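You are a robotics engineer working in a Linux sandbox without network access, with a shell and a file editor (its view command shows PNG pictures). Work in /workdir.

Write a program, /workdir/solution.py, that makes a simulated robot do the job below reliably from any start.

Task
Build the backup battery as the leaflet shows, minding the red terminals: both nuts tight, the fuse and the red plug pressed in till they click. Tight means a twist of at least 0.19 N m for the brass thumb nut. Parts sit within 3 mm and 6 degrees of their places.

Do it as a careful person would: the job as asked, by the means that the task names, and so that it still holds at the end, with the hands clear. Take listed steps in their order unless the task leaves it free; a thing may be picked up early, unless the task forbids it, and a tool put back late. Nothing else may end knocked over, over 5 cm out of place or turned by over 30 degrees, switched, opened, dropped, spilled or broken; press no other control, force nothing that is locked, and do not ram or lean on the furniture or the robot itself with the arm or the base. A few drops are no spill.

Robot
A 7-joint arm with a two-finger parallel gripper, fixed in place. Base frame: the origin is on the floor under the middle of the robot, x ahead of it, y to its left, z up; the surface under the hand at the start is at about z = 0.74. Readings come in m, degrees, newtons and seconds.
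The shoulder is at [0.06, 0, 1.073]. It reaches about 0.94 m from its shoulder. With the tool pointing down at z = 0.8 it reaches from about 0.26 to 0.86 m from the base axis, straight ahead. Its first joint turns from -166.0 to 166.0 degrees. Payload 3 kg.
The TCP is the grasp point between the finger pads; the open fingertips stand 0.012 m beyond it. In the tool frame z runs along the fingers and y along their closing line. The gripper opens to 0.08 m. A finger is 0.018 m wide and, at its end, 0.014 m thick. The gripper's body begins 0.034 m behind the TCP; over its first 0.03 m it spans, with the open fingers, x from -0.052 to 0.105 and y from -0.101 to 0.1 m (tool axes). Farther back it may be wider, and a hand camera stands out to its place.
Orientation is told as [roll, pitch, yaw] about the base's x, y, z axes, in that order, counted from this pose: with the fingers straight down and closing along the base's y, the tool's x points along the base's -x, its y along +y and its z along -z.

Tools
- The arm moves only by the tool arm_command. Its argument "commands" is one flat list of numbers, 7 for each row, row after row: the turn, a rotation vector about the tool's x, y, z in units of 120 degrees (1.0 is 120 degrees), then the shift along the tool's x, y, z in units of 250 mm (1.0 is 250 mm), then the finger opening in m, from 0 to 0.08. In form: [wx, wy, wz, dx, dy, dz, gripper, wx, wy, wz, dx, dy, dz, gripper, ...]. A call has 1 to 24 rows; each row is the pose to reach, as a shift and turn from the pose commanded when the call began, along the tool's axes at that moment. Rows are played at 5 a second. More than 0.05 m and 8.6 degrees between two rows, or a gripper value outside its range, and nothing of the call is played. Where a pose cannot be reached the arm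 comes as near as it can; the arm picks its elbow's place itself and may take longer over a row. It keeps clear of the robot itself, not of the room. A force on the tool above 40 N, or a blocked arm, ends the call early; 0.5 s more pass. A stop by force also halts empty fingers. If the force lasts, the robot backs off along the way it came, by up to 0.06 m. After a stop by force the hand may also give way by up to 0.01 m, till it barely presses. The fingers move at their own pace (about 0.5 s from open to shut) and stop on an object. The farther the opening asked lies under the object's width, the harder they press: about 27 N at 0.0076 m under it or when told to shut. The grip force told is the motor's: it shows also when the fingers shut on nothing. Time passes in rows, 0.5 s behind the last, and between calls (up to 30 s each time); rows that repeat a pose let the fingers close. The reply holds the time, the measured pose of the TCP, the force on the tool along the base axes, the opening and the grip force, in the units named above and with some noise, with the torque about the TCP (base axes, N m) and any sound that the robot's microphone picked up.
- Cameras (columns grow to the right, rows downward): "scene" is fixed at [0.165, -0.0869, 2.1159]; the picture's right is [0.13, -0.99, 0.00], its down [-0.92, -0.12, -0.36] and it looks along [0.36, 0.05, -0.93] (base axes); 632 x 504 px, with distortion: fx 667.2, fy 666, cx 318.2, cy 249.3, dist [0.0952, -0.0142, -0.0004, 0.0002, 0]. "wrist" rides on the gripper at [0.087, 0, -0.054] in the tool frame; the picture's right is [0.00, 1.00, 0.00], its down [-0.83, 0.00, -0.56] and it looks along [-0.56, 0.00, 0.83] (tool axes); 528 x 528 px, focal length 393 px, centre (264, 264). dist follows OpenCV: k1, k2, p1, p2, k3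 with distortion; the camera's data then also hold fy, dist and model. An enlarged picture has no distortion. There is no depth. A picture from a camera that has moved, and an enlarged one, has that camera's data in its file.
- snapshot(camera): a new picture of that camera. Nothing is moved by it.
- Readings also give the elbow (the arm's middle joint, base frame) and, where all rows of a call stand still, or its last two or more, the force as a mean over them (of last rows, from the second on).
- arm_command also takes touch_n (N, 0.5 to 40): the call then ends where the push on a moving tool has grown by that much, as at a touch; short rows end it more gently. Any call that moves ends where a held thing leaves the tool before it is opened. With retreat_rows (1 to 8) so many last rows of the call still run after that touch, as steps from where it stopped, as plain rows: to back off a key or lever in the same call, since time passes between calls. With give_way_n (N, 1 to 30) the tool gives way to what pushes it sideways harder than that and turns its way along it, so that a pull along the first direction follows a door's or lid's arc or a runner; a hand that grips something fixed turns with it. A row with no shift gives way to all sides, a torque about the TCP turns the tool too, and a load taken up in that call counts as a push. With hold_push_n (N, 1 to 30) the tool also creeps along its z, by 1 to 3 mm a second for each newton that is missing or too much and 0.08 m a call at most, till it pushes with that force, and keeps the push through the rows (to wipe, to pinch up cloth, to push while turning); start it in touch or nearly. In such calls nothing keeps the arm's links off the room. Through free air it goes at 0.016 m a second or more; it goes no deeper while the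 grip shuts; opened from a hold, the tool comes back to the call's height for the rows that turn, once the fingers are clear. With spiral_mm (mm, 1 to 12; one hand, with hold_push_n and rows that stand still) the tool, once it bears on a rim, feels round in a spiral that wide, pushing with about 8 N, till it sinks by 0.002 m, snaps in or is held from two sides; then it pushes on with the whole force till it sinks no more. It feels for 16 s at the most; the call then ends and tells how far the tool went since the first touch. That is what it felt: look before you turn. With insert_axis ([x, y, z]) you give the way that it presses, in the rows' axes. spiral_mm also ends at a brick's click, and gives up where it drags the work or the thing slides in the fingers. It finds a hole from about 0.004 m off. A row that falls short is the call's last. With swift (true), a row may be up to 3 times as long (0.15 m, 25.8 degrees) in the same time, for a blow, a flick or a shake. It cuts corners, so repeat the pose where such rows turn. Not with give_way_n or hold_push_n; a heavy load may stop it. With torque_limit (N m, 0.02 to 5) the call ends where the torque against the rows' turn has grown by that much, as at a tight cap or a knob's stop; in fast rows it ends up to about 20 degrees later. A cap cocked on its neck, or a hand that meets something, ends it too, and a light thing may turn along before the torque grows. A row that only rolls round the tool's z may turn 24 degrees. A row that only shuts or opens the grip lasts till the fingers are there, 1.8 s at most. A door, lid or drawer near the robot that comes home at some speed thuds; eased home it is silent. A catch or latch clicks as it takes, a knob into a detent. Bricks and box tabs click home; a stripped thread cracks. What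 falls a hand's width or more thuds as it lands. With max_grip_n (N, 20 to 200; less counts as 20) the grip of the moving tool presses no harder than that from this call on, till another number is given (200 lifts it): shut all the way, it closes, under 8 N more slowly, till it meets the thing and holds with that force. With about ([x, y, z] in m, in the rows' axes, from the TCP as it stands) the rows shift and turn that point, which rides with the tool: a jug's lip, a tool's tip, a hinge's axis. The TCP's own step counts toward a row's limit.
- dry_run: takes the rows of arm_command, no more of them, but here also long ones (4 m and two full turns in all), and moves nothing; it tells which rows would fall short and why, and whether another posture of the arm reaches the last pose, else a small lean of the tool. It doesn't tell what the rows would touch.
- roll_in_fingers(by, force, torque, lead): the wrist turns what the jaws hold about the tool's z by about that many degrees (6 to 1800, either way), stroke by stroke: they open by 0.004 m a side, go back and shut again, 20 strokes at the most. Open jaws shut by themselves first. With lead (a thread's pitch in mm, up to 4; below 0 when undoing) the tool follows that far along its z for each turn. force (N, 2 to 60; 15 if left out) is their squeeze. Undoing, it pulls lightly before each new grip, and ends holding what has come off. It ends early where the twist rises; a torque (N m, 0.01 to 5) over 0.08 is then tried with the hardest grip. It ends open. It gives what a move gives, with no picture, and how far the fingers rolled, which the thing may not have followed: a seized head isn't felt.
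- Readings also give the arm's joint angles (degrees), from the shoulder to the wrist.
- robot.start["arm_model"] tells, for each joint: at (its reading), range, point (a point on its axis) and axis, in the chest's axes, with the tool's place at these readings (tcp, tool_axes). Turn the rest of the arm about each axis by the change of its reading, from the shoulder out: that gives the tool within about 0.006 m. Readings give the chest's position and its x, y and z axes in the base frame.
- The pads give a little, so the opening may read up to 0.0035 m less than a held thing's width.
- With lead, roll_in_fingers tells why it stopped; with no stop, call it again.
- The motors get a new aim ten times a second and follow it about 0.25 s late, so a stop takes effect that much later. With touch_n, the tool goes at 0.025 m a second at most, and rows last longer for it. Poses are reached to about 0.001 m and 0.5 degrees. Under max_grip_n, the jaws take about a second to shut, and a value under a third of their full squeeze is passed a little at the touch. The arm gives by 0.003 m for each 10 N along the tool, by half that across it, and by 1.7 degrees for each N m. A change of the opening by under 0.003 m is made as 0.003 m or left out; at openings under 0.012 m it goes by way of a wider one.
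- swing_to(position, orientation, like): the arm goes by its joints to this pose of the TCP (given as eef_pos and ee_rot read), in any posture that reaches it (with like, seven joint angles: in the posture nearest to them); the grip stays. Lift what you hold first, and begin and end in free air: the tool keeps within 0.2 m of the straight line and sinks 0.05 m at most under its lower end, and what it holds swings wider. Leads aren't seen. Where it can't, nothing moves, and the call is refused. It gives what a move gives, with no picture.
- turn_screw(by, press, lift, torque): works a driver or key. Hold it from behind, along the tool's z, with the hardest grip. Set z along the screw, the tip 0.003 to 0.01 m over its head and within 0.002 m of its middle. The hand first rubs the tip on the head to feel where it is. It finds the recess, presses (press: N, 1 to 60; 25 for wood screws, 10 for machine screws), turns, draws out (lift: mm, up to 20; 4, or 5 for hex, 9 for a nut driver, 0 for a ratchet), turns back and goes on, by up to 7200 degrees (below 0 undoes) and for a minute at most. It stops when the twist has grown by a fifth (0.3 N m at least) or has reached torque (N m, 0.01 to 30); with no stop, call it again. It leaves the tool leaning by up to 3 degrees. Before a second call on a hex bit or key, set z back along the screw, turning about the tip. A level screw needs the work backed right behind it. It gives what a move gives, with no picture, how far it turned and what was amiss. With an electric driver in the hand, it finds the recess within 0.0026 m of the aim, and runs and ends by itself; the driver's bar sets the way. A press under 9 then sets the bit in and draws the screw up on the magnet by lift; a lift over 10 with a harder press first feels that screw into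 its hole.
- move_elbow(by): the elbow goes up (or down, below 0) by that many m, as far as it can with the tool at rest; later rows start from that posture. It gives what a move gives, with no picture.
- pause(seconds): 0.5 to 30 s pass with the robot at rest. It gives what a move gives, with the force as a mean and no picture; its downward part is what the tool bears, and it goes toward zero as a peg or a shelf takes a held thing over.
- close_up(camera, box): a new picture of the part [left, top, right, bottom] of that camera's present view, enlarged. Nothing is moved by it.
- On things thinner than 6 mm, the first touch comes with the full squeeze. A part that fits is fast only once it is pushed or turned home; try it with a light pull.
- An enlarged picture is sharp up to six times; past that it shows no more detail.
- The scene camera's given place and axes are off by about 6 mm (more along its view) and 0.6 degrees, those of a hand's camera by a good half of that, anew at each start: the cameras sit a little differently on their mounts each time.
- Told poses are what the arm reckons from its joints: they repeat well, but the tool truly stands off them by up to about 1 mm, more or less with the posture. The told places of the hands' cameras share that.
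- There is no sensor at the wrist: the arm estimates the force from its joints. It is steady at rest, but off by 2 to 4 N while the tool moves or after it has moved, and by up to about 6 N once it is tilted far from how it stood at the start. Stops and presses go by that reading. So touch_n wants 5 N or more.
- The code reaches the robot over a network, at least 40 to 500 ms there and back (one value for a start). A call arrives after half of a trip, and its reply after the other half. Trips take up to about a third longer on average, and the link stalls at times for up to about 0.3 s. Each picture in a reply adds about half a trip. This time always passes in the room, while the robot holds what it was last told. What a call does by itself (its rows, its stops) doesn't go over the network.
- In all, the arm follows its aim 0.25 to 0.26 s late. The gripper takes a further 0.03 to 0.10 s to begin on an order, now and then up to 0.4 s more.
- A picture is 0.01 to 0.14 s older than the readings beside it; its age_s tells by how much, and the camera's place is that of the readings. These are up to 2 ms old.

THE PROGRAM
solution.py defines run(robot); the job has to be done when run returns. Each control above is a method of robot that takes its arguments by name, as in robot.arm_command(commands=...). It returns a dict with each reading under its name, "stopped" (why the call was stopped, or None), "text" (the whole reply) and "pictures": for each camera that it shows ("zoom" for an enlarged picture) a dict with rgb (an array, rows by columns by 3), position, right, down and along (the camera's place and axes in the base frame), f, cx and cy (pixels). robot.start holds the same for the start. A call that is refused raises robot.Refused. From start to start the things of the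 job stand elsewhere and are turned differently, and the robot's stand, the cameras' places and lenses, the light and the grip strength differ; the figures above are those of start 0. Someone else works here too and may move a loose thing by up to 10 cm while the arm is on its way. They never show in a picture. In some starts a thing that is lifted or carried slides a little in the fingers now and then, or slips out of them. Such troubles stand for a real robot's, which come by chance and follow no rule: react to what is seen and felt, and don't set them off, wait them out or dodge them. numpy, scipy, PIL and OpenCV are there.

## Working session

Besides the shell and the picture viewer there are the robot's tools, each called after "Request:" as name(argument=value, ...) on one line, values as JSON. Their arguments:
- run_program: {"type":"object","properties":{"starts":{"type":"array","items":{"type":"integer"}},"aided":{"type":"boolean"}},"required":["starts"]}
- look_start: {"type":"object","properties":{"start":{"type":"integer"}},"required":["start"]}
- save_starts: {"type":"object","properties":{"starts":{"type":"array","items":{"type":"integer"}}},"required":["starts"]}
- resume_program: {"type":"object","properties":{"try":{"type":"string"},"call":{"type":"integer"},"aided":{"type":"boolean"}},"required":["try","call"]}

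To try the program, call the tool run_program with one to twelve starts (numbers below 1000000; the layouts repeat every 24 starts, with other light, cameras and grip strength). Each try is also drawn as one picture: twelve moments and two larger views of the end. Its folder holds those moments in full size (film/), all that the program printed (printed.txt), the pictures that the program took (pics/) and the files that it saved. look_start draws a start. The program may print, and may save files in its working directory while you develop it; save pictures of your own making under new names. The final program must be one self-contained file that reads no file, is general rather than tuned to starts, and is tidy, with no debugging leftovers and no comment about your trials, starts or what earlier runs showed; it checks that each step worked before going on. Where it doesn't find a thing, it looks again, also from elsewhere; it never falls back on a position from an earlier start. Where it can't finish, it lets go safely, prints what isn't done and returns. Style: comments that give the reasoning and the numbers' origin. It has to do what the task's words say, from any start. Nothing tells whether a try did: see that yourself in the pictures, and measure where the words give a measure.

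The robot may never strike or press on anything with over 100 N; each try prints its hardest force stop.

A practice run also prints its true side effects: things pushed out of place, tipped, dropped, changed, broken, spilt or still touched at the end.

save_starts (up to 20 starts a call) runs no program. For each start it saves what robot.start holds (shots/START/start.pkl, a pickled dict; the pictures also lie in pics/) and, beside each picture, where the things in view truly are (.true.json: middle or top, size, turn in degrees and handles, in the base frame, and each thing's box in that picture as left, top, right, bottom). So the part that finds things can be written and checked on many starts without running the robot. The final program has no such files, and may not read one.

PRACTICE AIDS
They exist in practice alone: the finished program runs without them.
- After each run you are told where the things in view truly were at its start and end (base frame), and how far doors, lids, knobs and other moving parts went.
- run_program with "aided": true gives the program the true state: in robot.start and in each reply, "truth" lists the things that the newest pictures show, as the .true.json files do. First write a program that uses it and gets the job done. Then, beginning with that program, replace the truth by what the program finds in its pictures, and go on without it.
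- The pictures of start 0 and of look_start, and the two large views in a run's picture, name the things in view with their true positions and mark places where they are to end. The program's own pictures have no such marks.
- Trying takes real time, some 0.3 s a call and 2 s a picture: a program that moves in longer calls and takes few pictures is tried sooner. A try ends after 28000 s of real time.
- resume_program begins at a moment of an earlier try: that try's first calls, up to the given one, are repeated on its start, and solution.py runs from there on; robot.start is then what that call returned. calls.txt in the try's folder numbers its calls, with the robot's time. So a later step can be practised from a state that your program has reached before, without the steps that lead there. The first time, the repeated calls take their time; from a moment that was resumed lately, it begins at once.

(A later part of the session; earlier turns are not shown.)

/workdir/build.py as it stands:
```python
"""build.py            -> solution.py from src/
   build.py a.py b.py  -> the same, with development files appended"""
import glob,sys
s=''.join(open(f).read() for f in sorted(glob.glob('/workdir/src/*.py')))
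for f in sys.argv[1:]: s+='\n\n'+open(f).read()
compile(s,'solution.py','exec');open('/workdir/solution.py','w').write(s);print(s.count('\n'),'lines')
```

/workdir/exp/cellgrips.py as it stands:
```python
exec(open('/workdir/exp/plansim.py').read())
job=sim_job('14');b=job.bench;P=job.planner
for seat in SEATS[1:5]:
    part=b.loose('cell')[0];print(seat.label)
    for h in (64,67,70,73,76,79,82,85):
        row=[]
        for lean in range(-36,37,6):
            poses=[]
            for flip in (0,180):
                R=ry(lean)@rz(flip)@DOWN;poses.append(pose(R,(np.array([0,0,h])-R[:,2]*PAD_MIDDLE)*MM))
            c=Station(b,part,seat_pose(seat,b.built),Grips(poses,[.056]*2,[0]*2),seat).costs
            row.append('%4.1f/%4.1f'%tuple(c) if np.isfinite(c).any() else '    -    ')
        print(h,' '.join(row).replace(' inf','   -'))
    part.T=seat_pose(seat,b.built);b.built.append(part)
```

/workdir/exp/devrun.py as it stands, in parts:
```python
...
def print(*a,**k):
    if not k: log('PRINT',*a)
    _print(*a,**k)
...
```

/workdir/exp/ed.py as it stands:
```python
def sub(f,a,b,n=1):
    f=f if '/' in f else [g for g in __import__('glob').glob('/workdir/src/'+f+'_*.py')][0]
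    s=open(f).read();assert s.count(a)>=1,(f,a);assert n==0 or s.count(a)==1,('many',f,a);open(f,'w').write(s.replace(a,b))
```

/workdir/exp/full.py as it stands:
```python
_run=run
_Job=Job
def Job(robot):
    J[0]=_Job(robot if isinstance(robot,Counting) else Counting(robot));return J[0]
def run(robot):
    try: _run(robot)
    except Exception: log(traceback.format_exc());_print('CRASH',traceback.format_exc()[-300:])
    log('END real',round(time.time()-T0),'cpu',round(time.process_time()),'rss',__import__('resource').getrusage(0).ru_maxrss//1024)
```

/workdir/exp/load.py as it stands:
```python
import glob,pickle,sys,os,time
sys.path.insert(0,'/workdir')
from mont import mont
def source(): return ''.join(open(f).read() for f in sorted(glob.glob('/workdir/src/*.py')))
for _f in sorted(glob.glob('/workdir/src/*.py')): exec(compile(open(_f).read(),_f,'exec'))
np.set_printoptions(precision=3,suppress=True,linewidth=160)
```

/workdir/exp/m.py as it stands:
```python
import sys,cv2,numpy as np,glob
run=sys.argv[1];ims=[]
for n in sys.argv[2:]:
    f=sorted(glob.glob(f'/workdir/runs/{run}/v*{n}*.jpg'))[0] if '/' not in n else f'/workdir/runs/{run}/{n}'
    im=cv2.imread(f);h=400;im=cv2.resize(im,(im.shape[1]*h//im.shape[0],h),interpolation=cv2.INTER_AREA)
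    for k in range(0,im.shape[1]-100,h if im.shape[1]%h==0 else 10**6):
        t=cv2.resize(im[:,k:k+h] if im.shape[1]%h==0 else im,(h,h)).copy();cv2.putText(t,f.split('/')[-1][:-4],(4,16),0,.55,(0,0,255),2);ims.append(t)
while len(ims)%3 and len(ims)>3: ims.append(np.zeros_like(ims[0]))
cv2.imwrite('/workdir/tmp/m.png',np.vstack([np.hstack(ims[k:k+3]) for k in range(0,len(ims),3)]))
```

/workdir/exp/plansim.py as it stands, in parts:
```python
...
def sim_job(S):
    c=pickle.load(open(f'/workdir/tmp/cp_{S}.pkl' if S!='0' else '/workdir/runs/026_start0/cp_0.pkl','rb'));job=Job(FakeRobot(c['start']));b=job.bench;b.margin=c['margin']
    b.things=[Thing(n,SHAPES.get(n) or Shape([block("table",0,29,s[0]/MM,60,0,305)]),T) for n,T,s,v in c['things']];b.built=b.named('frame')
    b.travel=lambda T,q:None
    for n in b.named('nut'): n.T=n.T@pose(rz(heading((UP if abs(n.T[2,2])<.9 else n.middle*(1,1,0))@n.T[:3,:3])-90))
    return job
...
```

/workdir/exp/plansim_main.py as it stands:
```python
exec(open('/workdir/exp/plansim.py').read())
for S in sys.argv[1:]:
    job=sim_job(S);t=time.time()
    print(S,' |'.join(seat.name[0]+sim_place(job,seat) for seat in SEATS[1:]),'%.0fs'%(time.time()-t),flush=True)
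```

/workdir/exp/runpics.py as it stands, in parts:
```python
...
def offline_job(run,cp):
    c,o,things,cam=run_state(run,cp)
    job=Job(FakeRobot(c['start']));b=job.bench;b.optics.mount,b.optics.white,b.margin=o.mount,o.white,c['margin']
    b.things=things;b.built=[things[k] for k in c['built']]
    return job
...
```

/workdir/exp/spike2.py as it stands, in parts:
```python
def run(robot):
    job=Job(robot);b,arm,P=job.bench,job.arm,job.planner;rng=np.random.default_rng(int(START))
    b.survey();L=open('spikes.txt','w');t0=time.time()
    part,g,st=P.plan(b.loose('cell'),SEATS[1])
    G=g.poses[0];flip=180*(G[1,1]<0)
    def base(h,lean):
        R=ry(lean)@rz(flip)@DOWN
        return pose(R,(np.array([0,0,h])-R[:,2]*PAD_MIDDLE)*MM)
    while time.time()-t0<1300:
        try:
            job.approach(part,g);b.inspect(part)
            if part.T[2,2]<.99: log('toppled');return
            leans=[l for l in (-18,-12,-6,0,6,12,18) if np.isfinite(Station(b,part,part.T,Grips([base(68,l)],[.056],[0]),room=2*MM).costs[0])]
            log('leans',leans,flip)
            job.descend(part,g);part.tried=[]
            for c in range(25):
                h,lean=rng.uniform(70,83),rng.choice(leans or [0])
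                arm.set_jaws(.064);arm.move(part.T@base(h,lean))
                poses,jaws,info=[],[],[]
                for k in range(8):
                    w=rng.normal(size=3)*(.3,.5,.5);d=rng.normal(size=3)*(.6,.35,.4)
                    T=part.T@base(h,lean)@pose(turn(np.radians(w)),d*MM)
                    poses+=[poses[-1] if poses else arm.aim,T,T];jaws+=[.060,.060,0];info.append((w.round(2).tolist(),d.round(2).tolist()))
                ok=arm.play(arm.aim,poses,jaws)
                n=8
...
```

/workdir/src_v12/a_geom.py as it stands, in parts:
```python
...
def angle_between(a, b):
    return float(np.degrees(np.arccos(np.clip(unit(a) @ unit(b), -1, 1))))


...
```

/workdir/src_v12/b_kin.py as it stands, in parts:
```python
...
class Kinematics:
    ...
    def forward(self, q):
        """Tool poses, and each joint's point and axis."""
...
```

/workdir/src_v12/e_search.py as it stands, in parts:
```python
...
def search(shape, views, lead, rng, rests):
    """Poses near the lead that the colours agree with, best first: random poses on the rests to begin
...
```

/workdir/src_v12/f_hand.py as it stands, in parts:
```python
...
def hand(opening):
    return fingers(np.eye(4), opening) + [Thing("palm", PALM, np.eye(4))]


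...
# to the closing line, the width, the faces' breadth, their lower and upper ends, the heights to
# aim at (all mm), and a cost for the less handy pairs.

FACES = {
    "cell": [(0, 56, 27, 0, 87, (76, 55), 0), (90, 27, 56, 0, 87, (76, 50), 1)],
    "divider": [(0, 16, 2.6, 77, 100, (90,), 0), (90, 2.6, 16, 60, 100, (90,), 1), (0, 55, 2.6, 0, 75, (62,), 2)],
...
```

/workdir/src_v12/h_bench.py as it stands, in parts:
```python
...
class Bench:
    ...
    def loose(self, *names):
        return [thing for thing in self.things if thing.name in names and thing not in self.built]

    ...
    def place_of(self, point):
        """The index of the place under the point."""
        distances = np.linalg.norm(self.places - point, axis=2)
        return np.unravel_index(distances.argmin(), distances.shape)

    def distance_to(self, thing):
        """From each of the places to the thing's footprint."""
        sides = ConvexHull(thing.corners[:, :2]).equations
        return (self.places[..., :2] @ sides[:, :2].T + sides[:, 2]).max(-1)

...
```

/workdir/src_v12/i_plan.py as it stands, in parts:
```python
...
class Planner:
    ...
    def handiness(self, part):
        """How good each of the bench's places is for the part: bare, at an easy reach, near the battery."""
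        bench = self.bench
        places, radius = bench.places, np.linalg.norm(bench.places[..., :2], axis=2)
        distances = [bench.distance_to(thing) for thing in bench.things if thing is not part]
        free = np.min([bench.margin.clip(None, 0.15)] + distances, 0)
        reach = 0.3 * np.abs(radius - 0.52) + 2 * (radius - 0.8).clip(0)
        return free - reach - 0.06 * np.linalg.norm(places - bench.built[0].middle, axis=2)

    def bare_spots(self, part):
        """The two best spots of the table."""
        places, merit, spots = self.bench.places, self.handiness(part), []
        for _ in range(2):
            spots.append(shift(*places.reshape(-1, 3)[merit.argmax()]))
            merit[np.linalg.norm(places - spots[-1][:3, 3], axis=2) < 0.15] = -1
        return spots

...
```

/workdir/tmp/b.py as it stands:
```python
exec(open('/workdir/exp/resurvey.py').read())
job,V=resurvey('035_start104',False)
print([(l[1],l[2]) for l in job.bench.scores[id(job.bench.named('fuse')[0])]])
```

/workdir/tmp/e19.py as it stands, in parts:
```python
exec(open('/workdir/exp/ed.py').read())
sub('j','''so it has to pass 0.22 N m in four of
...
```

```bash
cd /workdir && ls tmp/cp_* | tr '\n' ' '; ls runs/*/cp_0.pkl | tr '\n' ' '
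```

```text
tmp/cp_24.pkl tmp/cp_25.pkl tmp/cp_26.pkl tmp/cp_27.pkl tmp/cp_28.pkl tmp/cp_29.pkl tmp/cp_30.pkl tmp/cp_31.pkl tmp/cp_32.pkl tmp/cp_33.pkl tmp/cp_34.pkl tmp/cp_35.pkl runs/011_start0/cp_0.pkl runs/026_start0/cp_0.pkl runs/027_start25/cp_0.pkl runs/027_start26/cp_0.pkl runs/027_start27/cp_0.pkl runs/027_start28/cp_0.pkl runs/027_start29/cp_0.pkl runs/027_start30/cp_0.pkl runs/027_start31/cp_0.pkl runs/027_start32/cp_0.pkl runs/027_start33/cp_0.pkl runs/027_start34/cp_0.pkl runs/027_start35/cp_0.pkl runs/028_start24/cp_0.pkl runs/028_start25/cp_0.pkl runs/028_start26/cp_0.pkl runs/028_start27/cp_0.pkl runs/030_start24/cp_0.pkl runs/030_start25/cp_0.pkl runs/030_start26/cp_0.pkl runs/030_start27/cp_0.pkl runs/031_start27/cp_0.pkl runs/031_start28/cp_0.pkl runs/031_start29/cp_0.pkl runs/031_start31/cp_0.pkl runs/031_start32/cp_0.pkl runs/031_start34/cp_0.pkl runs/032_start24/cp_0.pkl runs/032_start26/cp_0.pkl runs/032_start29/cp_0.pkl runs/032_start30/cp_0.pkl runs/032_start32/cp_0.pkl runs/032_start33/cp_0.pkl runs/033_start49/cp_0.pkl runs/033_start51/cp_0.pkl runs/033_start52/cp_0.pkl runs/033_start55/cp_0.pkl runs/033_start58/cp_0.pkl runs/033_start59/cp_0.pkl runs/034_start73/cp_0.pkl runs/034_start75/cp_0.pkl runs/034_start76/cp_0.pkl runs/034_start80/cp_0.pkl runs/034_start82/cp_0.pkl runs/034_start83/cp_0.pkl runs/035_start101/cp_0.pkl runs/035_start102/cp_0.pkl runs/035_start103/cp_0.pkl runs/035_start104/cp_0.pkl runs/035_start107/cp_0.pkl runs/035_start99/cp_0.pkl runs/039_start21/cp_0.pkl runs/040_start100/cp_0.pkl runs/040_start48/cp_0.pkl runs/040_start50/cp_0.pkl runs/040_start53/cp_0.pkl runs/040_start54/cp_0.pkl runs/040_start97/cp_0.pkl runs/041_start100/cp_0.pkl runs/041_start107/cp_0.pkl runs/041_start36/cp_0.pkl runs/042_start107/cp_0.pkl runs/042_start36/cp_0.pkl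 runs/042_start76/cp_0.pkl runs/043_start131/cp_0.pkl runs/043_start56/cp_0.pkl runs/043_start57/cp_0.pkl runs/043_start61/cp_0.pkl runs/043_start62/cp_0.pkl runs/043_start79/cp_0.pkl 
```

```bash
cd /workdir && cp runs/043_start62/cp_0.pkl tmp/cp_14.pkl; cp runs/043_start61/cp_0.pkl tmp/cp_13.pkl; cp runs/042_start36/cp_0.pkl tmp/cp_12.pkl; cp runs/039_start21/cp_0.pkl tmp/cp_21.pkl; python3 exp/cellgrips.py
```

```text
cell 1
64     -         -         -         -         -         -         -         -         -      1.0/   -  1.3/   -  1.6/   -     -    
67     -         -         -         -         -         -         -         -      1.2/   -  0.9/   -  1.3/   -  1.6/   -     -    
70     -         -         -         -         -         -         -         -      1.2/   -  0.9/   -  1.3/   -  1.6/   -     -    
73     -         -         -         -         -         -         -         -      1.2/   -  0.9/   -  1.3/   -  1.6/   -     -    
76     -         -         -         -         -         -         -         -      1.2/   -  0.9/   -  1.3/   -  1.6/   -     -    
79     -         -         -         -         -         -         -         -      1.2/   -  0.9/   -  1.3/   -  1.6/   -     -    
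82     -         -         -         -         -         -         -         -      0.8/   -  0.9/   -  1.3/   -  1.6/   -     -    
85     -         -         -         -         -         -         -         -      0.6/   -  0.9/   -  1.3/   -  1.6/   -  2.8/   -
cell 3
64     -         -         -         -         -         -         -         -         -         -         -         -         -    
67     -         -         -         -         -         -         -         -         -         -         -         -         -    
70     -         -         -         -        -/ 1.1     -         -         -         -         -         -         -         -    
73     -         -         -        -/ 1.0    -/ 0.8     -         -         -         -         -         -         -         -    
76     -         -         -        -/ 0.5    -/ 0.8    -/ 0.4     -         -         -         -         -         -         -    
79     -         -         -        -/ 0.5    -/ 0.1    -/ 0.0    -/ 0.5    -/ 1.3     -         -         -         -         -    
82     -         -         -        -/ 0.5    -/ 0.1    -/ 0.0    -/ 0.0    -/ 0.4    -/ 1.1     -         -         -         -    
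85     -         -         -        -/ 0.5    -/ 0.1    -/ 0.0    -/ 0.0    -/ 0.0    -/ 0.3     -         -         -         -    
cell 2
64     -         -         -         -         -         -         -         -         -         -         -         -         -    
67     -         -         -         -         -         -         -         -         -         -         -         -         -    
70     -         -         -         -        -/ 1.4     -         -         -         -         -         -         -         -    
73     -         -         -        -/ 1.6    -/ 0.8     -         -         -         -         -         -         -         -    
76     -         -         -        -/ 0.5    -/ 0.8    -/ 0.4     -         -         -         -         -         -         -    
79     -         -         -        -/ 0.5    -/ 0.1    -/ 0.0    -/ 0.5    -/ 1.3     -         -         -         -         -    
82     -         -         -        -/ 0.5    -/ 0.1    -/ 0.0    -/ 0.0    -/ 0.4    -/ 1.1     -         -         -         -    
85     -         -         -        -/ 0.5    -/ 0.1    -/ 0.0    -/ 0.0    -/ 0.0    -/ 0.3     -         -         -         -    
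cell 4
64     -         -         -         -         -         -         -         -         -         -         -         -         -    
67     -         -         -         -         -         -         -         -         -         -         -         -         -    
70     -         -         -         -         -         -         -         -      1.4/   -     -         -         -         -    
73     -         -         -         -         -         -         -         -      1.2/   -  1.6/   -     -         -         -    
76     -         -         -         -         -         -         -         -      1.2/   -  0.9/   -     -         -         -    
79     -         -         -         -         -         -         -         -      1.2/   -  0.9/   -  1.2/   -     -         -    
82     -         -         -         -         -         -         -         -      0.8/   -  0.9/   -  1.2/   -     -         -    
85     -         -         -         -         -         -         -         -      0.6/   -  0.9/   -  1.2/   -  1.6/   -     -    
```

```bash
cd /workdir && cat > exp/e20.py <<'E'
exec(open('/workdir/exp/ed.py').read())
sub('f','''# aim at (all mm), and a cost for the less handy pairs.
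''','''# aim at (all mm), and a cost for the less handy pairs. On the heavy cells the pads' upper rim keeps
# 2 mm or more from the seam at 84 and from the top at 88, since a rim that catches an edge jolts the hand.
''')
sub('f','''[(0, 56, 27, 0, 87, (76, 55), 0), (90, 27, 56, 0, 87, (76, 50), 1)]''','''[(0, 56, 27, 0, 88, (82.5, 67, 52), 0), (90, 27, 56, 0, 88, (82.5, 67, 50), 1)]''')
E
python3 exp/e20.py; cat > exp/edge62.py <<'E'
exec(open('/workdir/exp/plansim.py').read())
job=offline_job('043_start62',3);b=job.bench;kin=job.arm.kin
qa=np.array([74.6,18.6,1.2,123.4,42.7,56.7,45.4]);qb=np.array([77.03,2.9,3.28,141.13,92.6,41.03,-133.87])
for T in kin.forward(np.linspace(qa,qb,12))[0]: print(T[:3,3].round(3),'margin %.3f'%b.margin[b.place_of(T[:3,3]*(1,1,0)+TABLE*UP)],'lean %.0f'%angle_between(T[:3,2],-UP))
for p in ((.325,.329),(.07,.53),(.378,.441)): print(p,b.margin[b.place_of(np.r_[p,TABLE])])
print([s[:3,3] for s in job.planner.bare_spots(b.loose('cell')[0])])
E
python3 exp/edge62.py; python3 exp/m.py 043_start62 0247_load 0251_lost
```

```text
[0.106 0.528 0.891] margin 0.170 lean 36
[0.099 0.531 0.898] margin 0.169 lean 38
[0.093 0.533 0.905] margin 0.161 lean 40
[0.088 0.535 0.912] margin 0.160 lean 42
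[0.084 0.536 0.919] margin 0.159 lean 44
[0.081 0.536 0.925] margin 0.159 lean 45
[0.079 0.536 0.931] margin 0.152 lean 47
[0.078 0.535 0.936] margin 0.152 lean 49
[0.077 0.533 0.94 ] margin 0.152 lean 50
[0.077 0.531 0.945] margin 0.152 lean 51
[0.077 0.527 0.948] margin 0.145 lean 53
[0.078 0.523 0.951] margin 0.146 lean 54
(0.325, 0.329) 0.18383924578172667
(0.07, 0.53) 0.14385376945551903
(0.378, 0.441) 0.29763051321225553
[array([0.073, 0.527, 0.74 ]), array([0.566, 0.041, 0.74 ])]
```

View /workdir/tmp/m.png

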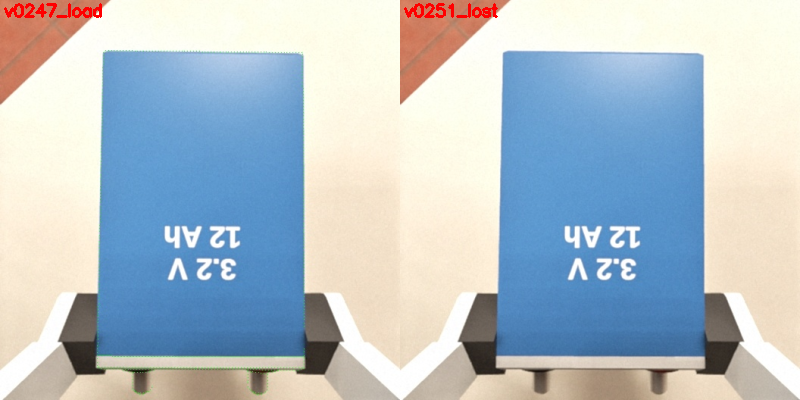

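```bash
cd /workdir && cat > exp/dropstat.py <<'E'
import glob,re,numpy as np
V=lambda s:np.array([float(x) for x in s.split()])
for f in sorted(glob.glob('/workdir/runs/*/log.txt')):
    run=f.split('/')[-2]
    if run[:3] in('033','036','044','046') or run<'030': continue
    L=open(f,errors='ignore').read().split('\n')
    for i,l in enumerate(L):
        if 'held thing left' not in l: continue
        kind='swing' if 'swing_to' in l else 'rows'
        rec=next((x for x in L[i:i+5] if ' recover ' in x),None)
        if not rec: print(run,kind,'?');continue
        m=re.search(r'recover (\w+) \[(.*?)\]',rec);j=L.index(rec)
        fo=re.search(r'found \[(.*?)\]',L[j+1]) 
        pl=next((k for k in range(i,0,-1) if ' plan ' in L[k]),0);pm=re.search(r'at \[(.*?)\] w (\S+).*lean (\d+)>(\d+) (\w+)',L[pl])
        ins=next((k for k in range(i,0,-1) if 'inspect' in L[k]),0)
        t=lambda x:float(x[6:12]);n=lambda x:int(x[1:5])
        d=np.linalg.norm((V(fo[1])-V(m[2]))[:2]) if fo else -1
        print(run[:3],run[9:].ljust(3),m[1].ljust(7),kind.ljust(5),'scatter %.2f'%d,'moved %.2f'%np.linalg.norm((V(pm[1])-V(m[2]))[:2]),'w',pm[2],pm[3],pm[4],'calls',n(l)-n(L[ins]),'t %.0f'%(t(l)-t(L[ins])),'thud' if 'thud' in l else '')
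E
python3 exp/dropstat.py
```

```text
030 24  cell    swing scatter 0.13 moved 0.09 w 56.0 6 6 calls 12 t 14 thud
030 24  link    rows  scatter 0.01 moved 0.01 w 14.0 12 12 calls 9 t 11 
030 24  link    swing scatter 0.08 moved 0.21 w 14.0 0 0 calls 12 t 14 thud
031 27  cell    rows  scatter 0.10 moved 0.08 w 56.0 18 18 calls 11 t 12 thud
031 29  cell    swing scatter 0.21 moved 0.14 w 56.0 6 6 calls 12 t 13 thud
031 29  lid     swing scatter 0.08 moved 0.02 w 12.0 8 36 calls 12 t 14 thud
031 31  nut     rows  scatter 0.00 moved 0.00 w 25.0 0 0 calls 9 t 12 
031 32  cell    rows  scatter 0.01 moved 0.00 w 56.0 18 18 calls 9 t 11 
032 29  cell    rows  scatter 0.00 moved 0.00 w 56.0 6 6 calls 9 t 10 
032 29  nut     swing scatter 0.12 moved 0.11 w 25.0 0 0 calls 12 t 14 thud
032 29  plug    swing scatter 0.13 moved 0.13 w 30.0 0 0 calls 12 t 14 thud
034 73  cell    swing scatter 0.07 moved 0.03 w 56.0 12 12 calls 12 t 14 thud
034 73  cell    swing scatter 0.21 moved 0.01 w 27.0 36 54 calls 12 t 14 thud
034 73  plug    swing scatter 0.06 moved 0.22 w 30.0 6 6 calls 12 t 14 thud
034 80  link    rows  scatter 0.00 moved 0.00 w 14.0 6 6 calls 9 t 12 thud
035_start101 rows ?
035 101 cell    rows  scatter 0.09 moved 0.00 w 56.0 6 6 calls 9 t 11 
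035 101 cell    swing scatter 0.14 moved 0.06 w 56.0 6 6 calls 12 t 15 thud
035 101 cell    rows  scatter 0.07 moved 0.00 w 56.0 6 6 calls 9 t 10 
035 101 cell    swing scatter 0.12 moved 0.09 w 27.0 18 72 calls 12 t 15 
035_start104 rows ?
035 107 cell    rows  scatter 0.09 moved 0.00 w 56.0 6 6 calls 9 t 12 
035 107 cell    swing scatter 0.16 moved 0.09 w 56.0 18 18 calls 12 t 15 thud
035 107 divider swing scatter 0.00 moved 0.21 w 56.0 15 15 calls 13 t 16 thud
035 107 lid     rows  scatter 0.02 moved 0.01 w 12.0 36 38 calls 9 t 12 
037 13  cell    swing scatter 0.09 moved 0.18 w 56.0 6 6 calls 12 t 18 thud
037 13  cell    swing scatter 0.18 moved 0.12 w 56.0 12 12 calls 12 t 20 thud
037 13  nut     rows  scatter 0.01 moved 0.00 w 25.0 6 6 calls 9 t 14 
037 15  nut     rows  scatter 0.09 moved 0.00 w 25.0 6 6 calls 11 t 14 
038 18  link    swing scatter 0.07 moved 0.11 w 14.0 12 12 calls 12 t 17 thud
039 22  link    swing scatter 0.12 moved 0.10 w 14.0 12 12 calls 12 t 14 thud
039 22  link    rows  scatter 0.12 moved 0.04 w 14.0 54 36 calls 12 t 14 
039 22  fuse    swing scatter 0.02 moved 0.04 w 29.0 24 66 calls 12 t 14 thud
039 23  cell    rows  scatter 0.09 moved 0.43 w 27.0 6 6 calls 13 t 19 thud
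039 23  link    swing scatter 0.00 moved 0.14 w 14.0 12 12 calls 12 t 16 thud
040 50  nut     rows  scatter 0.00 moved 0.00 w 25.0 0 0 calls 11 t 14 thud
040 50  plug    rows  scatter 0.12 moved 0.05 w 30.0 24 68 calls 12 t 17 thud
040 53  cell    rows  scatter 0.10 moved 0.07 w 56.0 18 18 calls 8 t 10 
040 53  cell    swing scatter 0.10 moved 0.07 w 56.0 18 18 calls 12 t 16 thud
041 107 lid     rows  scatter 0.02 moved 0.60 w 64.0 45 48 calls 14 t 36 
041 36  fuse    rows  scatter 0.00 moved 0.43 w 56.0 18 18 calls 8 t 10 
041 36  link    rows  scatter 0.00 moved 0.00 w 14.0 12 12 calls 8 t 10 
042 107 cell    rows  scatter 0.20 moved 0.00 w 56.0 6 6 calls 11 t 13 thud
042 107 link    rows  scatter 0.00 moved 0.01 w 14.0 12 12 calls 8 t 10 
042 36  cell    rows  scatter 0.16 moved 0.21 w 56.0 6 6 calls 11 t 12 thud
042 36  cell    rows  scatter 0.16 moved 0.21 w 56.0 6 6 calls 11 t 14 
042 36  divider rows  scatter 0.01 moved 0.04 w 16.0 5 6 calls 9 t 11 
043 62  cell    swing scatter 0.18 moved 0.21 w 27.0 6 6 calls 12 t 19 thud
043 62  cell    rows  scatter -1.00 moved 0.00 w 56.0 36 54 calls 13 t 23 thud
```

```bash
cd /workdir && cat > exp/e21.py <<'E'
exec(open('/workdir/exp/ed.py').read())
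sub('i','''        """How good each of the bench's places is for the part: bare, at an easy reach, near the battery."""''',
'''        """How good each of the bench's places is for the part: bare, at an easy reach, near the battery.
        A part that slips from the hovering hand may tumble 0.2 m, so the table's edge counts till 0.25 m off."""''')
sub('i','''[bench.margin.clip(None, 0.15)]''','''[0.6 * bench.margin.clip(None, 0.25)]''')
E
cat > exp/spots.py <<'E'
exec(open('/workdir/exp/plansim.py').read())
for S in '12 13 14 21 24 25 26 27 28 29 30 31 32 33 34 35'.split():
    job=sim_job(S);b=job.bench;c=b.loose('cell')[0];o=S
    for s in job.planner.bare_spots(c):
        p=s[:3,3];k=b.place_of(p);o+='  r%.2f m%.2f free%.2f'%(np.hypot(*p[:2]),b.margin[k],min(b.distance_to(t)[k] for t in b.things if t is not c))
    print(o,' parts min margin %.2f'%min(b.margin[b.place_of(t.middle)] for t in b.things if t.name in FACES))
E
python3 exp/spots.py > tmp/a.txt; python3 exp/e21.py; python3 exp/spots.py > tmp/b.txt; paste <(cut -c1-50 tmp/a.txt) tmp/b.txt
```

```text
12  r0.53 m0.15 free0.15  r0.64 m0.15 free0.15  pa	12  r0.56 m0.19 free0.12  r0.47 m0.15 free0.09  parts min margin 0.16
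13  r0.50 m0.21 free0.15  r0.64 m0.15 free0.15  pa	13  r0.51 m0.23 free0.13  r0.45 m0.16 free0.09  parts min margin 0.13
14  r0.57 m0.15 free0.15  r0.58 m0.15 free0.15  pa	14  r0.47 m0.18 free0.11  r0.64 m0.23 free0.14  parts min margin 0.22
21  r0.52 m0.13 free0.13  r0.57 m0.14 free0.14  pa	21  r0.55 m0.16 free0.10  r0.59 m0.18 free0.11  parts min margin 0.15
24  r0.52 m0.17 free0.15  r0.42 m0.19 free0.15  pa	24  r0.45 m0.22 free0.13  r0.52 m0.20 free0.12  parts min margin 0.19
25  r0.52 m0.15 free0.15  r0.43 m0.17 free0.15  pa	25  r0.49 m0.20 free0.12  r0.45 m0.20 free0.11  parts min margin 0.16
26  r0.61 m0.15 free0.14  r0.40 m0.14 free0.13  pa	26  r0.46 m0.19 free0.11  r0.45 m0.19 free0.10  parts min margin 0.19
27  r0.53 m0.15 free0.15  r0.58 m0.14 free0.15  pa	27  r0.61 m0.25 free0.15  r0.59 m0.18 free0.11  parts min margin 0.17
28  r0.50 m0.13 free0.13  r0.60 m0.15 free0.15  pa	28  r0.53 m0.16 free0.10  r0.71 m0.25 free0.15  parts min margin 0.10
29  r0.56 m0.13 free0.13  r0.62 m0.15 free0.15  pa	29  r0.50 m0.17 free0.09  r0.46 m0.17 free0.10  parts min margin 0.17
30  r0.50 m0.15 free0.14  r0.59 m0.15 free0.15  pa	30  r0.52 m0.18 free0.11  r0.66 m0.25 free0.15  parts min margin 0.19
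31  r0.52 m0.17 free0.16  r0.53 m0.15 free0.15  pa	31  r0.52 m0.22 free0.13  r0.53 m0.19 free0.11  parts min margin 0.21
32  r0.52 m0.14 free0.14  r0.44 m0.17 free0.15  pa	32  r0.48 m0.21 free0.12  r0.52 m0.17 free0.11  parts min margin 0.23
33  r0.52 m0.15 free0.15  r0.53 m0.11 free0.11  pa	33  r0.55 m0.21 free0.13  r0.54 m0.15 free0.09  parts min margin 0.18
34  r0.53 m0.12 free0.12  r0.47 m0.13 free0.13  pa	34  r0.51 m0.18 free0.11  r0.54 m0.15 free0.09  parts min margin 0.19
35  r0.52 m0.16 free0.15  r0.57 m0.15 free0.15  pa	35  r0.54 m0.20 free0.12  r0.64 m0.23 free0.14  parts min margin 0.20
```

```bash
cd /workdir; (OMP_NUM_THREADS=1 timeout 570 python3 exp/plansim_main.py 12 13 14 21 24 25 26 27 > tmp/p1.txt 2>&1 &) ; OMP_NUM_THREADS=1 timeout 560 python3 exp/plansim_main.py 28 29 30 31 32 33 34 35 > tmp/p2.txt 2>&1; sleep 8; cat tmp/p1.txt tmp/p2.txt | cut -c1-330
```

```text
12 c 12>12 |c 6>6 |c 6>6 |c 12>12 |d 1>0 |d 1>0 |d 5>6 |l 12>12 |l 12>12 |l 12>12 |l AHEAD [-22. -24.   0.] 29>29[28] 16>12 |n 2>6 |n 29>48[0] 0>0 |f 15>15M[90]H 54>36 |p 18>74slot16[1] 6>6 57s
13 c 12>12 |c 6>6 |c 6>6 |c 18>18 |d 0>0 |d 0>0 |d 0>0 |l 12>12 |l 12>12 |l 12>12 |l 38>38[28] 16>12 |n 0>0 |n 0>0 |f 12>12[90]H 66>24 |p 30>70slot8[0] 6>6 47s
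14 c 12>12 |c 6>6 |c 6>6[0] 6>6 |c 0>0[0] 12>12 |d 0>0 |d 0>0 |d 0>0 |l 12>12 |l 12>12 |l 6>6 |l 0>6M[28] 16>12 |n 0>0 |n 0>0 |f 0>0[90]H 66>24 |p 24>68slot16[0] 6>6 78s
21 c 12>12 |c 6>6 |c 6>6 |c 12>12 |d 0>0 |d 0>0 |d 6>6 |l 6>6 |l 11>12 |l 30>21tip43M[0] 12>12 |l 54>26[28] 16>12 |n 0>0 |n 0>0 |f 12>12[90] 12>78 |p 30>78 50s
24 c 12>12 |c 6>6 |c 6>6 |c 12>12 |d 0>0 |d 0>0 |d 0>0 |l 12>12 |l 6>6[0] 12>12 |l 0>0[0] 12>12 |l 40>40[28] 16>12 |n 12>12 |n 12>12 |f 12>78 |p 30>78 42s
25 c 12>12 |c 0>0 |c 6>6 |c 12>12[0] 12>12 |d 0>0 |d 18>18 |d 36>36(drop 25) |l 11>12 |l 12>12 |l 12>12 |l 4>0 |n 0>0 |n 0>0 |f 30>60slot0[0] 0>0 |p 30>70slot8[0] 6>6 51s
26 c 12>12 |c 6>6 |c 6>6 |c 12>12 |d 0>0 |d 0>0 |d 0>0 |l 12>12 |l 12>12 |l 12>12 |l 16>12 |n 0>0 |n 0>0 |f 12>78 |p 24>68slot16[0] 6>6 35s
27 c 12>12 |c 6>6 |c 0>0 |c 12>12 |d 0>0 |d 0>0 |d 0>0 |l 12>12 |l 12>12 |l 12>12[0] 12>12 |l AHEAD [-26. -19.   0.] FETCH nut [0.73 0.54 0.75] 5>6 |n 0>0 |n 0>0 |f 6>6[90] 12>78 |p 30>78 37s
28 c 12>12 |c 6>6 |c 12>12 |c 12>12 |d 6>6 |d 18>18 |d 24>24 |l 12>12 |l 12>12 |l 18>18 |l 16>12 |n 0>0 |n 15>15M[0] 0>0 |f 12>78 |p 30>78 44s
29 c 12>12 |c 6>6 |c 6>6 |c 6>6[0] 12>12 |d 0>0 |d 0>0 |d 0>0 |l 12>12 |l 12>12 |l 12>12 |l 8>36 |n 0>0 |n 3>6 |f 12>78 |p 0>0[108] 30>78 45s
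30 c 12>12 |c 6>6 |c 6>6 |c 12>12 |d 0>0 |d 0>0 |d 0>0 |l 12>12 |l 12>12 |l 10>6[0] 12>12 |l 16>12 |n 0>0 |n 0>0 |f 18>18[90]H 66>24 |p 0>0[108] 30>78S(drop 4) 6>6 76s
31 c 12>12 |c 6>6 |c 6>6 |c 12>12 |d 0>0 |d 0>0 |d 0>0 |l 12>12 |l 12>12 |l 11>12[90] 54>36[0] 12>12 |l 10>18 |n 0>0 |n 2>0 |f 15>15M[90]H 12>78 |p 18>18[108] 30>78 70s
32 c 12>12 |c 6>6 |c 6>6 |c 12>12 |d 0>0 |d 0>0 |d 0>0 |l 12>12 |l 12>12 |l 6>6 |l 32>36[28] 16>12 |n 4>0 |n 24>30 |f 15>15M[90]H 66>24 |p 30>70slot8[0] 6>6 49s
33 c 12>12 |c 6>6 |c 6>6 |c 12>12 |d 0>0 |d 18>18 |d 30>30 |l 12>12 |l 12>12 |l 12>12 |l 7>6 |n 0>0 |n 6>6 |f 0>0[90]H 12>78 |p 0>0[108] 30>78 42s
34 c 12>12 |c 6>6 |c 30>30[0] 6>6 |c 12>12[0] 12>12 |d 0>0 |d 0>0 |d 0>0 |l 12>12 |l 12>12 |l SHOVE [-80.   0.   0.] lean20 2s 0>0M[0] 12>12 |l 20>30 |n 0>0 |n 0>0 |f 12>78 |p 30>78 63s
35 c 12>12 |c 6>6 |c 6>6 |c 12>12 |d 0>0 |d 0>0 |d 0>0 |l 12>12 |l 12>12 |l 13>12 |l 36>38[28] 16>12 |n 0>0 |n 3>0 |f 12>78 |p 30>78 22s
```

```bash
cd /workdir && cp -r src src_v13 && sed -e 's/^def run(robot):/_job_run=run\ndef run(robot):\n    if START not in ("24","56"): return _job_run(robot)/' -e 's/rng.uniform(70,83)/rng.uniform(81.5,86.5)/' -e 's/t0<1300/t0<1600/' exp/spike2.py > exp/spike3.py && python3 build.py exp/devrun.py exp/hooks.py exp/spike3.py exp/full.py
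```

```text
2778 lines
```

Request:
run_program(starts=[24,56,63,64,65,66], aided=true)

```text
start 24: the program ran to its end; ended at 2748 s after 966 calls; force stops 1, the hardest at 40 N; side effects: none; picture: runs/047_start24/film.png
truly, at the start (base frame, m): battery frame middle [0.643, -0.114, 0.821], turned -88.0 degrees; blue battery cell middle [0.622, 0.325, 0.79], turned -75.0 degrees; blue battery cell middle [0.581, 0.107, 0.79], turned 83.0 degrees; blue battery cell middle [0.762, 0.168, 0.79], turned -168.0 degrees; blue battery cell middle [0.578, 0.268, 0.79], turned 90.0 degrees; green cell divider middle [0.669, 0.163, 0.796], turned -85.0 degrees; orange cell link middle [0.48, -0.413, 0.753], turned -171.0 degrees; green cell divider middle [0.673, 0.121, 0.796], turned -85.0 degrees; orange cell link middle [0.74, -0.192, 0.753], turned -6.0 degrees; green cell divider middle [0.676, 0.084, 0.796], turned -85.0 degrees; orange cell link middle [0.756, -0.143, 0.753], turned -152.0 degrees; black battery lid middle [0.877, -0.243, 0.764], turned -4.0 degrees; brass thumb nut middle [0.59, 0.016, 0.748], turned -86.0 degrees; brass thumb nut middle [0.556, -0.122, 0.748], turned -64.0 degrees; yellow fuse middle [0.641, 0.019, 0.744], turned -65.0 degrees; red isolator plug middle [0.461, -0.355, 0.749], turned 105.0 degrees
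truly, at the end (base frame, m): battery frame middle [0.643, -0.114, 0.821], turned -88.0 degrees; blue battery cell middle [0.622, 0.325, 0.79], turned -75.0 degrees; blue battery cell middle [0.586, 0.092, 0.79], turned 84.0 degrees; blue battery cell middle [0.762, 0.168, 0.79], turned -168.0 degrees; blue battery cell middle [0.578, 0.268, 0.79], turned 90.0 degrees; green cell divider middle [0.669, 0.163, 0.796], turned -85.0 degrees; green cell divider middle [0.673, 0.121, 0.796], turned -85.0 degrees; orange cell link middle [0.74, -0.192, 0.753], turned -6.0 degrees; green cell divider middle [0.676, 0.084, 0.796], turned -85.0 degrees; orange cell link middle [0.756, -0.143, 0.753], turned -152.0 degrees; black battery lid middle [0.877, -0.243, 0.764], turned -4.0 degrees; brass thumb nut middle [0.59, 0.016, 0.748], turned -86.0 degrees; brass thumb nut middle [0.556, -0.122, 0.748], turned -64.0 degrees; yellow fuse middle [0.641, 0.019, 0.744], turned -65.0 degrees; divider rack middle [0.673, 0.122, 0.755], turned -85.0 degrees; backup battery leaflet middle [0.928, 0.219, 0.873], turned -97.0 degrees

start 56: the program ran to its end; ended at 2937 s after 2014 calls; force stops 1, the hardest at 40 N; side effects: none; picture: runs/047_start56/film.png
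truly, at the start (base frame, m): battery frame middle [0.532, 0.563, 0.821], turned 38.0 degrees; blue battery cell middle [0.548, 0.368, 0.79], turned 125.0 degrees; blue battery cell middle [0.187, 0.59, 0.79], turned 57.0 degrees; blue battery cell middle [0.454, 0.315, 0.79], turned 144.0 degrees; blue battery cell middle [0.267, 0.575, 0.79], turned 143.0 degrees; green cell divider middle [0.353, 0.671, 0.796], turned -74.0 degrees; orange cell link middle [0.523, 0.267, 0.757], turned -56.0 degrees; green cell divider middle [0.365, 0.63, 0.796], turned -74.0 degrees; orange cell link middle [0.661, 0.527, 0.753], turned 71.0 degrees; green cell divider middle [0.375, 0.594, 0.796], turned -74.0 degrees; orange cell link middle [0.661, 0.128, 0.753], turned 135.0 degrees; black battery lid middle [0.822, 0.371, 0.769], turned -157.0 degrees; brass thumb nut middle [0.635, 0.475, 0.748], turned 104.0 degrees; brass thumb nut middle [0.877, 0.26, 0.748], turned -134.0 degrees; yellow fuse middle [0.427, 0.434, 0.744], turned 144.0 degrees; red isolator plug middle [0.616, 0.407, 0.749], turned -164.0 degrees
truly, at the end (base frame, m): battery frame middle [0.532, 0.563, 0.821], turned 38.0 degrees; blue battery cell middle [0.187, 0.59, 0.79], turned 57.0 degrees; blue battery cell middle [0.35, 0.512, 0.753], turned 114.0 degrees; green cell divider middle [0.355, 0.672, 0.796], turned -68.0 degrees; green cell divider middle [0.369, 0.634, 0.796], turned -69.0 degrees; green cell divider middle [0.383, 0.596, 0.796], turned -69.0 degrees; black battery lid middle [0.822, 0.371, 0.769], turned -157.0 degrees; yellow fuse middle [0.427, 0.434, 0.744], turned 144.0 degrees

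start 63: the program ran to its end; ended at 1618 s after 895 calls; force stops 0; side effects: none; picture: runs/047_start63/film.png
truly, at the start (base frame, m): battery frame middle [0.404, -0.294, 0.821], turned 123.0 degrees; blue battery cell middle [0.563, -0.269, 0.79], turned 117.0 degrees; blue battery cell middle [0.51, -0.625, 0.79], turned 47.0 degrees; blue battery cell middle [0.472, -0.106, 0.79], turned -133.0 degrees; blue battery cell middle [0.78, -0.218, 0.79], turned -50.0 degrees; green cell divider middle [0.612, -0.37, 0.796], turned -119.0 degrees; orange cell link middle [0.425, -0.535, 0.753], turned -45.0 degrees; green cell divider middle [0.592, -0.407, 0.796], turned -119.0 degrees; orange cell link middle [0.49, -0.535, 0.753], turned -17.0 degrees; green cell divider middle [0.574, -0.44, 0.796], turned -119.0 degrees; orange cell link middle [0.179, -0.506, 0.753], turned -141.0 degrees; black battery lid middle [0.397, -0.788, 0.764], turned 5.0 degrees; brass thumb nut middle [0.495, -0.448, 0.748], turned -38.0 degrees; brass thumb nut middle [0.141, -0.693, 0.748], turned 5.0 degrees; yellow fuse middle [0.392, -0.436, 0.744], turned 77.0 degrees; red isolator plug middle [0.265, -0.351, 0.749], turned -168.0 degrees
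truly, at the end (base frame, m): battery frame middle [0.406, -0.294, 0.821], turned 124.0 degrees; blue battery cell middle [0.381, -0.255, 0.799], turned -56.0 degrees; blue battery cell middle [0.398, -0.28, 0.799], turned 124.0 degrees; blue battery cell middle [0.432, -0.331, 0.799], turned 124.0 degrees; black battery lid middle [0.407, -0.293, 0.878], turned 124.0 degrees; brass thumb nut middle [0.368, -0.236, 0.893], turned -73.0 degrees; brass thumb nut middle [0.444, -0.351, 0.893], turned -37.0 degrees; yellow fuse middle [0.427, -0.323, 0.903], turned -56.0 degrees; red isolator plug middle [0.387, -0.263, 0.906], turned -56.0 degrees; divider rack middle [0.592, -0.406, 0.755], turned -119.0 degrees; link board middle [0.297, -0.523, 0.747], turned -135.0 degrees
The battery is built.

start 64: the program ran to its end; ended at 1467 s after 977 calls; force stops 0; side effects: none; picture: runs/047_start64/film.png
truly, at the start (base frame, m): battery frame middle [0.697, 0.028, 0.821], turned 14.0 degrees; blue battery cell middle [0.713, 0.332, 0.79], turned 30.0 degrees; blue battery cell middle [0.507, 0.04, 0.79], turned 115.0 degrees; blue battery cell middle [0.577, 0.353, 0.79], turned -149.0 degrees; blue battery cell middle [0.456, 0.119, 0.79], turned -41.0 degrees; green cell divider middle [0.685, 0.228, 0.796], turned -62.0 degrees; orange cell link middle [0.456, -0.087, 0.753], turned 9.0 degrees; green cell divider middle [0.704, 0.191, 0.796], turned -62.0 degrees; orange cell link middle [0.514, -0.265, 0.753], turned -144.0 degrees; green cell divider middle [0.722, 0.157, 0.796], turned -62.0 degrees; orange cell link middle [0.644, -0.354, 0.753], turned 43.0 degrees; black battery lid middle [0.807, -0.217, 0.768],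 turned -153.0 degrees; brass thumb nut middle [0.426, -0.002, 0.748], turned 137.0 degrees; brass thumb nut middle [0.454, -0.369, 0.748], turned -15.0 degrees; yellow fuse middle [0.518, -0.083, 0.744], turned 71.0 degrees; red isolator plug middle [0.43, -0.177, 0.749], turned 82.0 degrees
truly, at the end (base frame, m): battery frame middle [0.696, 0.031, 0.821], turned 13.0 degrees; black battery lid middle [0.696, 0.031, 0.878], turned 13.0 degrees; brass thumb nut middle [0.763, 0.046, 0.893], turned 138.0 degrees; brass thumb nut middle [0.629, 0.016, 0.893], turned -112.0 degrees; yellow fuse middle [0.661, 0.024, 0.904], turned -167.0 degrees; red isolator plug middle [0.731, 0.04, 0.906], turned -167.0 degrees; divider rack middle [0.704, 0.192, 0.755], turned -62.0 degrees; link board middle [0.58, -0.16, 0.747], turned -90.0 degrees; backup battery leaflet middle [0.997, 0.232, 0.873], turned -90.0 degrees; lid rest middle [0.752, -0.268, 0.756], turned -65.0 degrees; fuse block middle [0.615, -0.27, 0.748], turned -90.0 degrees
The battery is built.

start 65: the program ran to its end; ended at 1691 s after 1115 calls; force stops 0; side effects: none; picture: runs/047_start65/film.png
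truly, at the start (base frame, m): battery frame middle [0.462, -0.402, 0.821], turned -132.0 degrees; blue battery cell middle [0.551, -0.516, 0.79], turned -135.0 degrees; blue battery cell middle [0.602, -0.196, 0.79], turned -1.0 degrees; blue battery cell middle [0.362, -0.204, 0.79], turned 122.0 degrees; blue battery cell middle [0.496, -0.113, 0.79], turned 89.0 degrees; green cell divider middle [0.672, -0.257, 0.796], turned -130.0 degrees; orange cell link middle [0.305, -0.348, 0.753], turned -41.0 degrees; green cell divider middle [0.645, -0.29, 0.796], turned -130.0 degrees; orange cell link middle [0.44, -0.279, 0.753], turned 26.0 degrees; green cell divider middle [0.621, -0.318, 0.796], turned -130.0 degrees; orange cell link middle [0.409, -0.723, 0.753], turned -7.0 degrees; black battery lid middle [0.083, -0.621, 0.764], turned -36.0 degrees; brass thumb nut middle [0.252, -0.511, 0.748], turned 119.0 degrees; brass thumb nut middle [0.31, -0.316, 0.748], turned 150.0 degrees; yellow fuse middle [0.187, -0.332, 0.744], turned -61.0 degrees; red isolator plug middle [0.145, -0.476, 0.749], turned 100.0 degrees
truly, at the end (base frame, m): battery frame middle [0.465, -0.403, 0.821], turned -135.0 degrees; blue battery cell middle [0.455, -0.414, 0.799], turned -135.0 degrees; blue battery cell middle [0.497, -0.371, 0.799], turned -135.0 degrees; blue battery cell middle [0.476, -0.392, 0.799], turned 45.0 degrees; blue battery cell middle [0.433, -0.436, 0.799], turned 45.0 degrees; black battery lid middle [0.466, -0.404, 0.878], turned -135.0 degrees; brass thumb nut middle [0.416, -0.452, 0.893], turned -108.0 degrees; yellow fuse middle [0.491, -0.379, 0.903], turned -135.0 degrees; red isolator plug middle [0.44, -0.429, 0.906], turned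 45.0 degrees; link board middle [0.332, -0.488, 0.747], turned -135.0 degrees; lid rest middle [0.382, -0.63, 0.756], turned -134.0 degrees; fuse block middle [0.295, -0.61, 0.748], turned -117.0 degrees; backup battery leaflet middle [0.839, -0.493, 0.873], turned -124.0 degrees
cell 3: the cell slipped out of the fingers
the lid: the lid slipped out of the fingers
the left nut: the nut slipped out of the fingers
the right nut: the nut slipped out of the fingers
the fuse: a holder lies 0.025 m from where it was
the plug: the plug lies otherwise than it seemed
The battery is built.

start 66: the program ran to its end; ended at 1440 s after 1010 calls; force stops 0; side effects: none; picture: runs/047_start66/film.png
truly, at the start (base frame, m): battery frame middle [0.368, 0.42, 0.821], turned -39.0 degrees; blue battery cell middle [0.295, 0.838, 0.79], turned 157.0 degrees; blue battery cell middle [0.195, 0.436, 0.79], turned -85.0 degrees; blue battery cell middle [0.477, 0.562, 0.79], turned 78.0 degrees; blue battery cell middle [0.429, 0.77, 0.79], turned 156.0 degrees; green cell divider middle [0.305, 0.698, 0.796], turned -57.0 degrees; orange cell link middle [0.489, 0.632, 0.753], turned 118.0 degrees; green cell divider middle [0.328, 0.662, 0.796], turned -57.0 degrees; orange cell link middle [0.538, 0.326, 0.747], turned 31.0 degrees; green cell divider middle [0.349, 0.631, 0.796], turned -57.0 degrees; orange cell link middle [0.607, 0.173, 0.753], turned 98.0 degrees; black battery lid middle [0.72, 0.573, 0.781], turned 117.0 degrees; brass thumb nut middle [0.465, 0.251, 0.748], turned -150.0 degrees; brass thumb nut middle [0.716, 0.302, 0.748], turned 69.0 degrees; yellow fuse middle [0.806, 0.338, 0.744], turned 98.0 degrees; red isolator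 plug middle [0.574, 0.547, 0.749], turned 71.0 degrees
truly, at the end (base frame, m): battery frame middle [0.366, 0.417, 0.821], turned -40.0 degrees; black battery lid middle [0.366, 0.417, 0.878], turned -40.0 degrees; brass thumb nut middle [0.419, 0.373, 0.893], turned -6.0 degrees; brass thumb nut middle [0.314, 0.462, 0.893], turned 175.0 degrees; yellow fuse middle [0.339, 0.44, 0.903], turned -41.0 degrees; red isolator plug middle [0.394, 0.394, 0.906], turned -39.0 degrees; link board middle [0.593, 0.402, 0.747], turned -71.0 degrees; divider rack middle [0.328, 0.663, 0.755], turned -57.0 degrees; fuse block middle [0.66, 0.28, 0.748], turned -45.0 degrees; lid rest middle [0.715, 0.491, 0.756], turned -65.0 degrees
the fuse: the fuse lies otherwise than it seemed
The battery is built.
```

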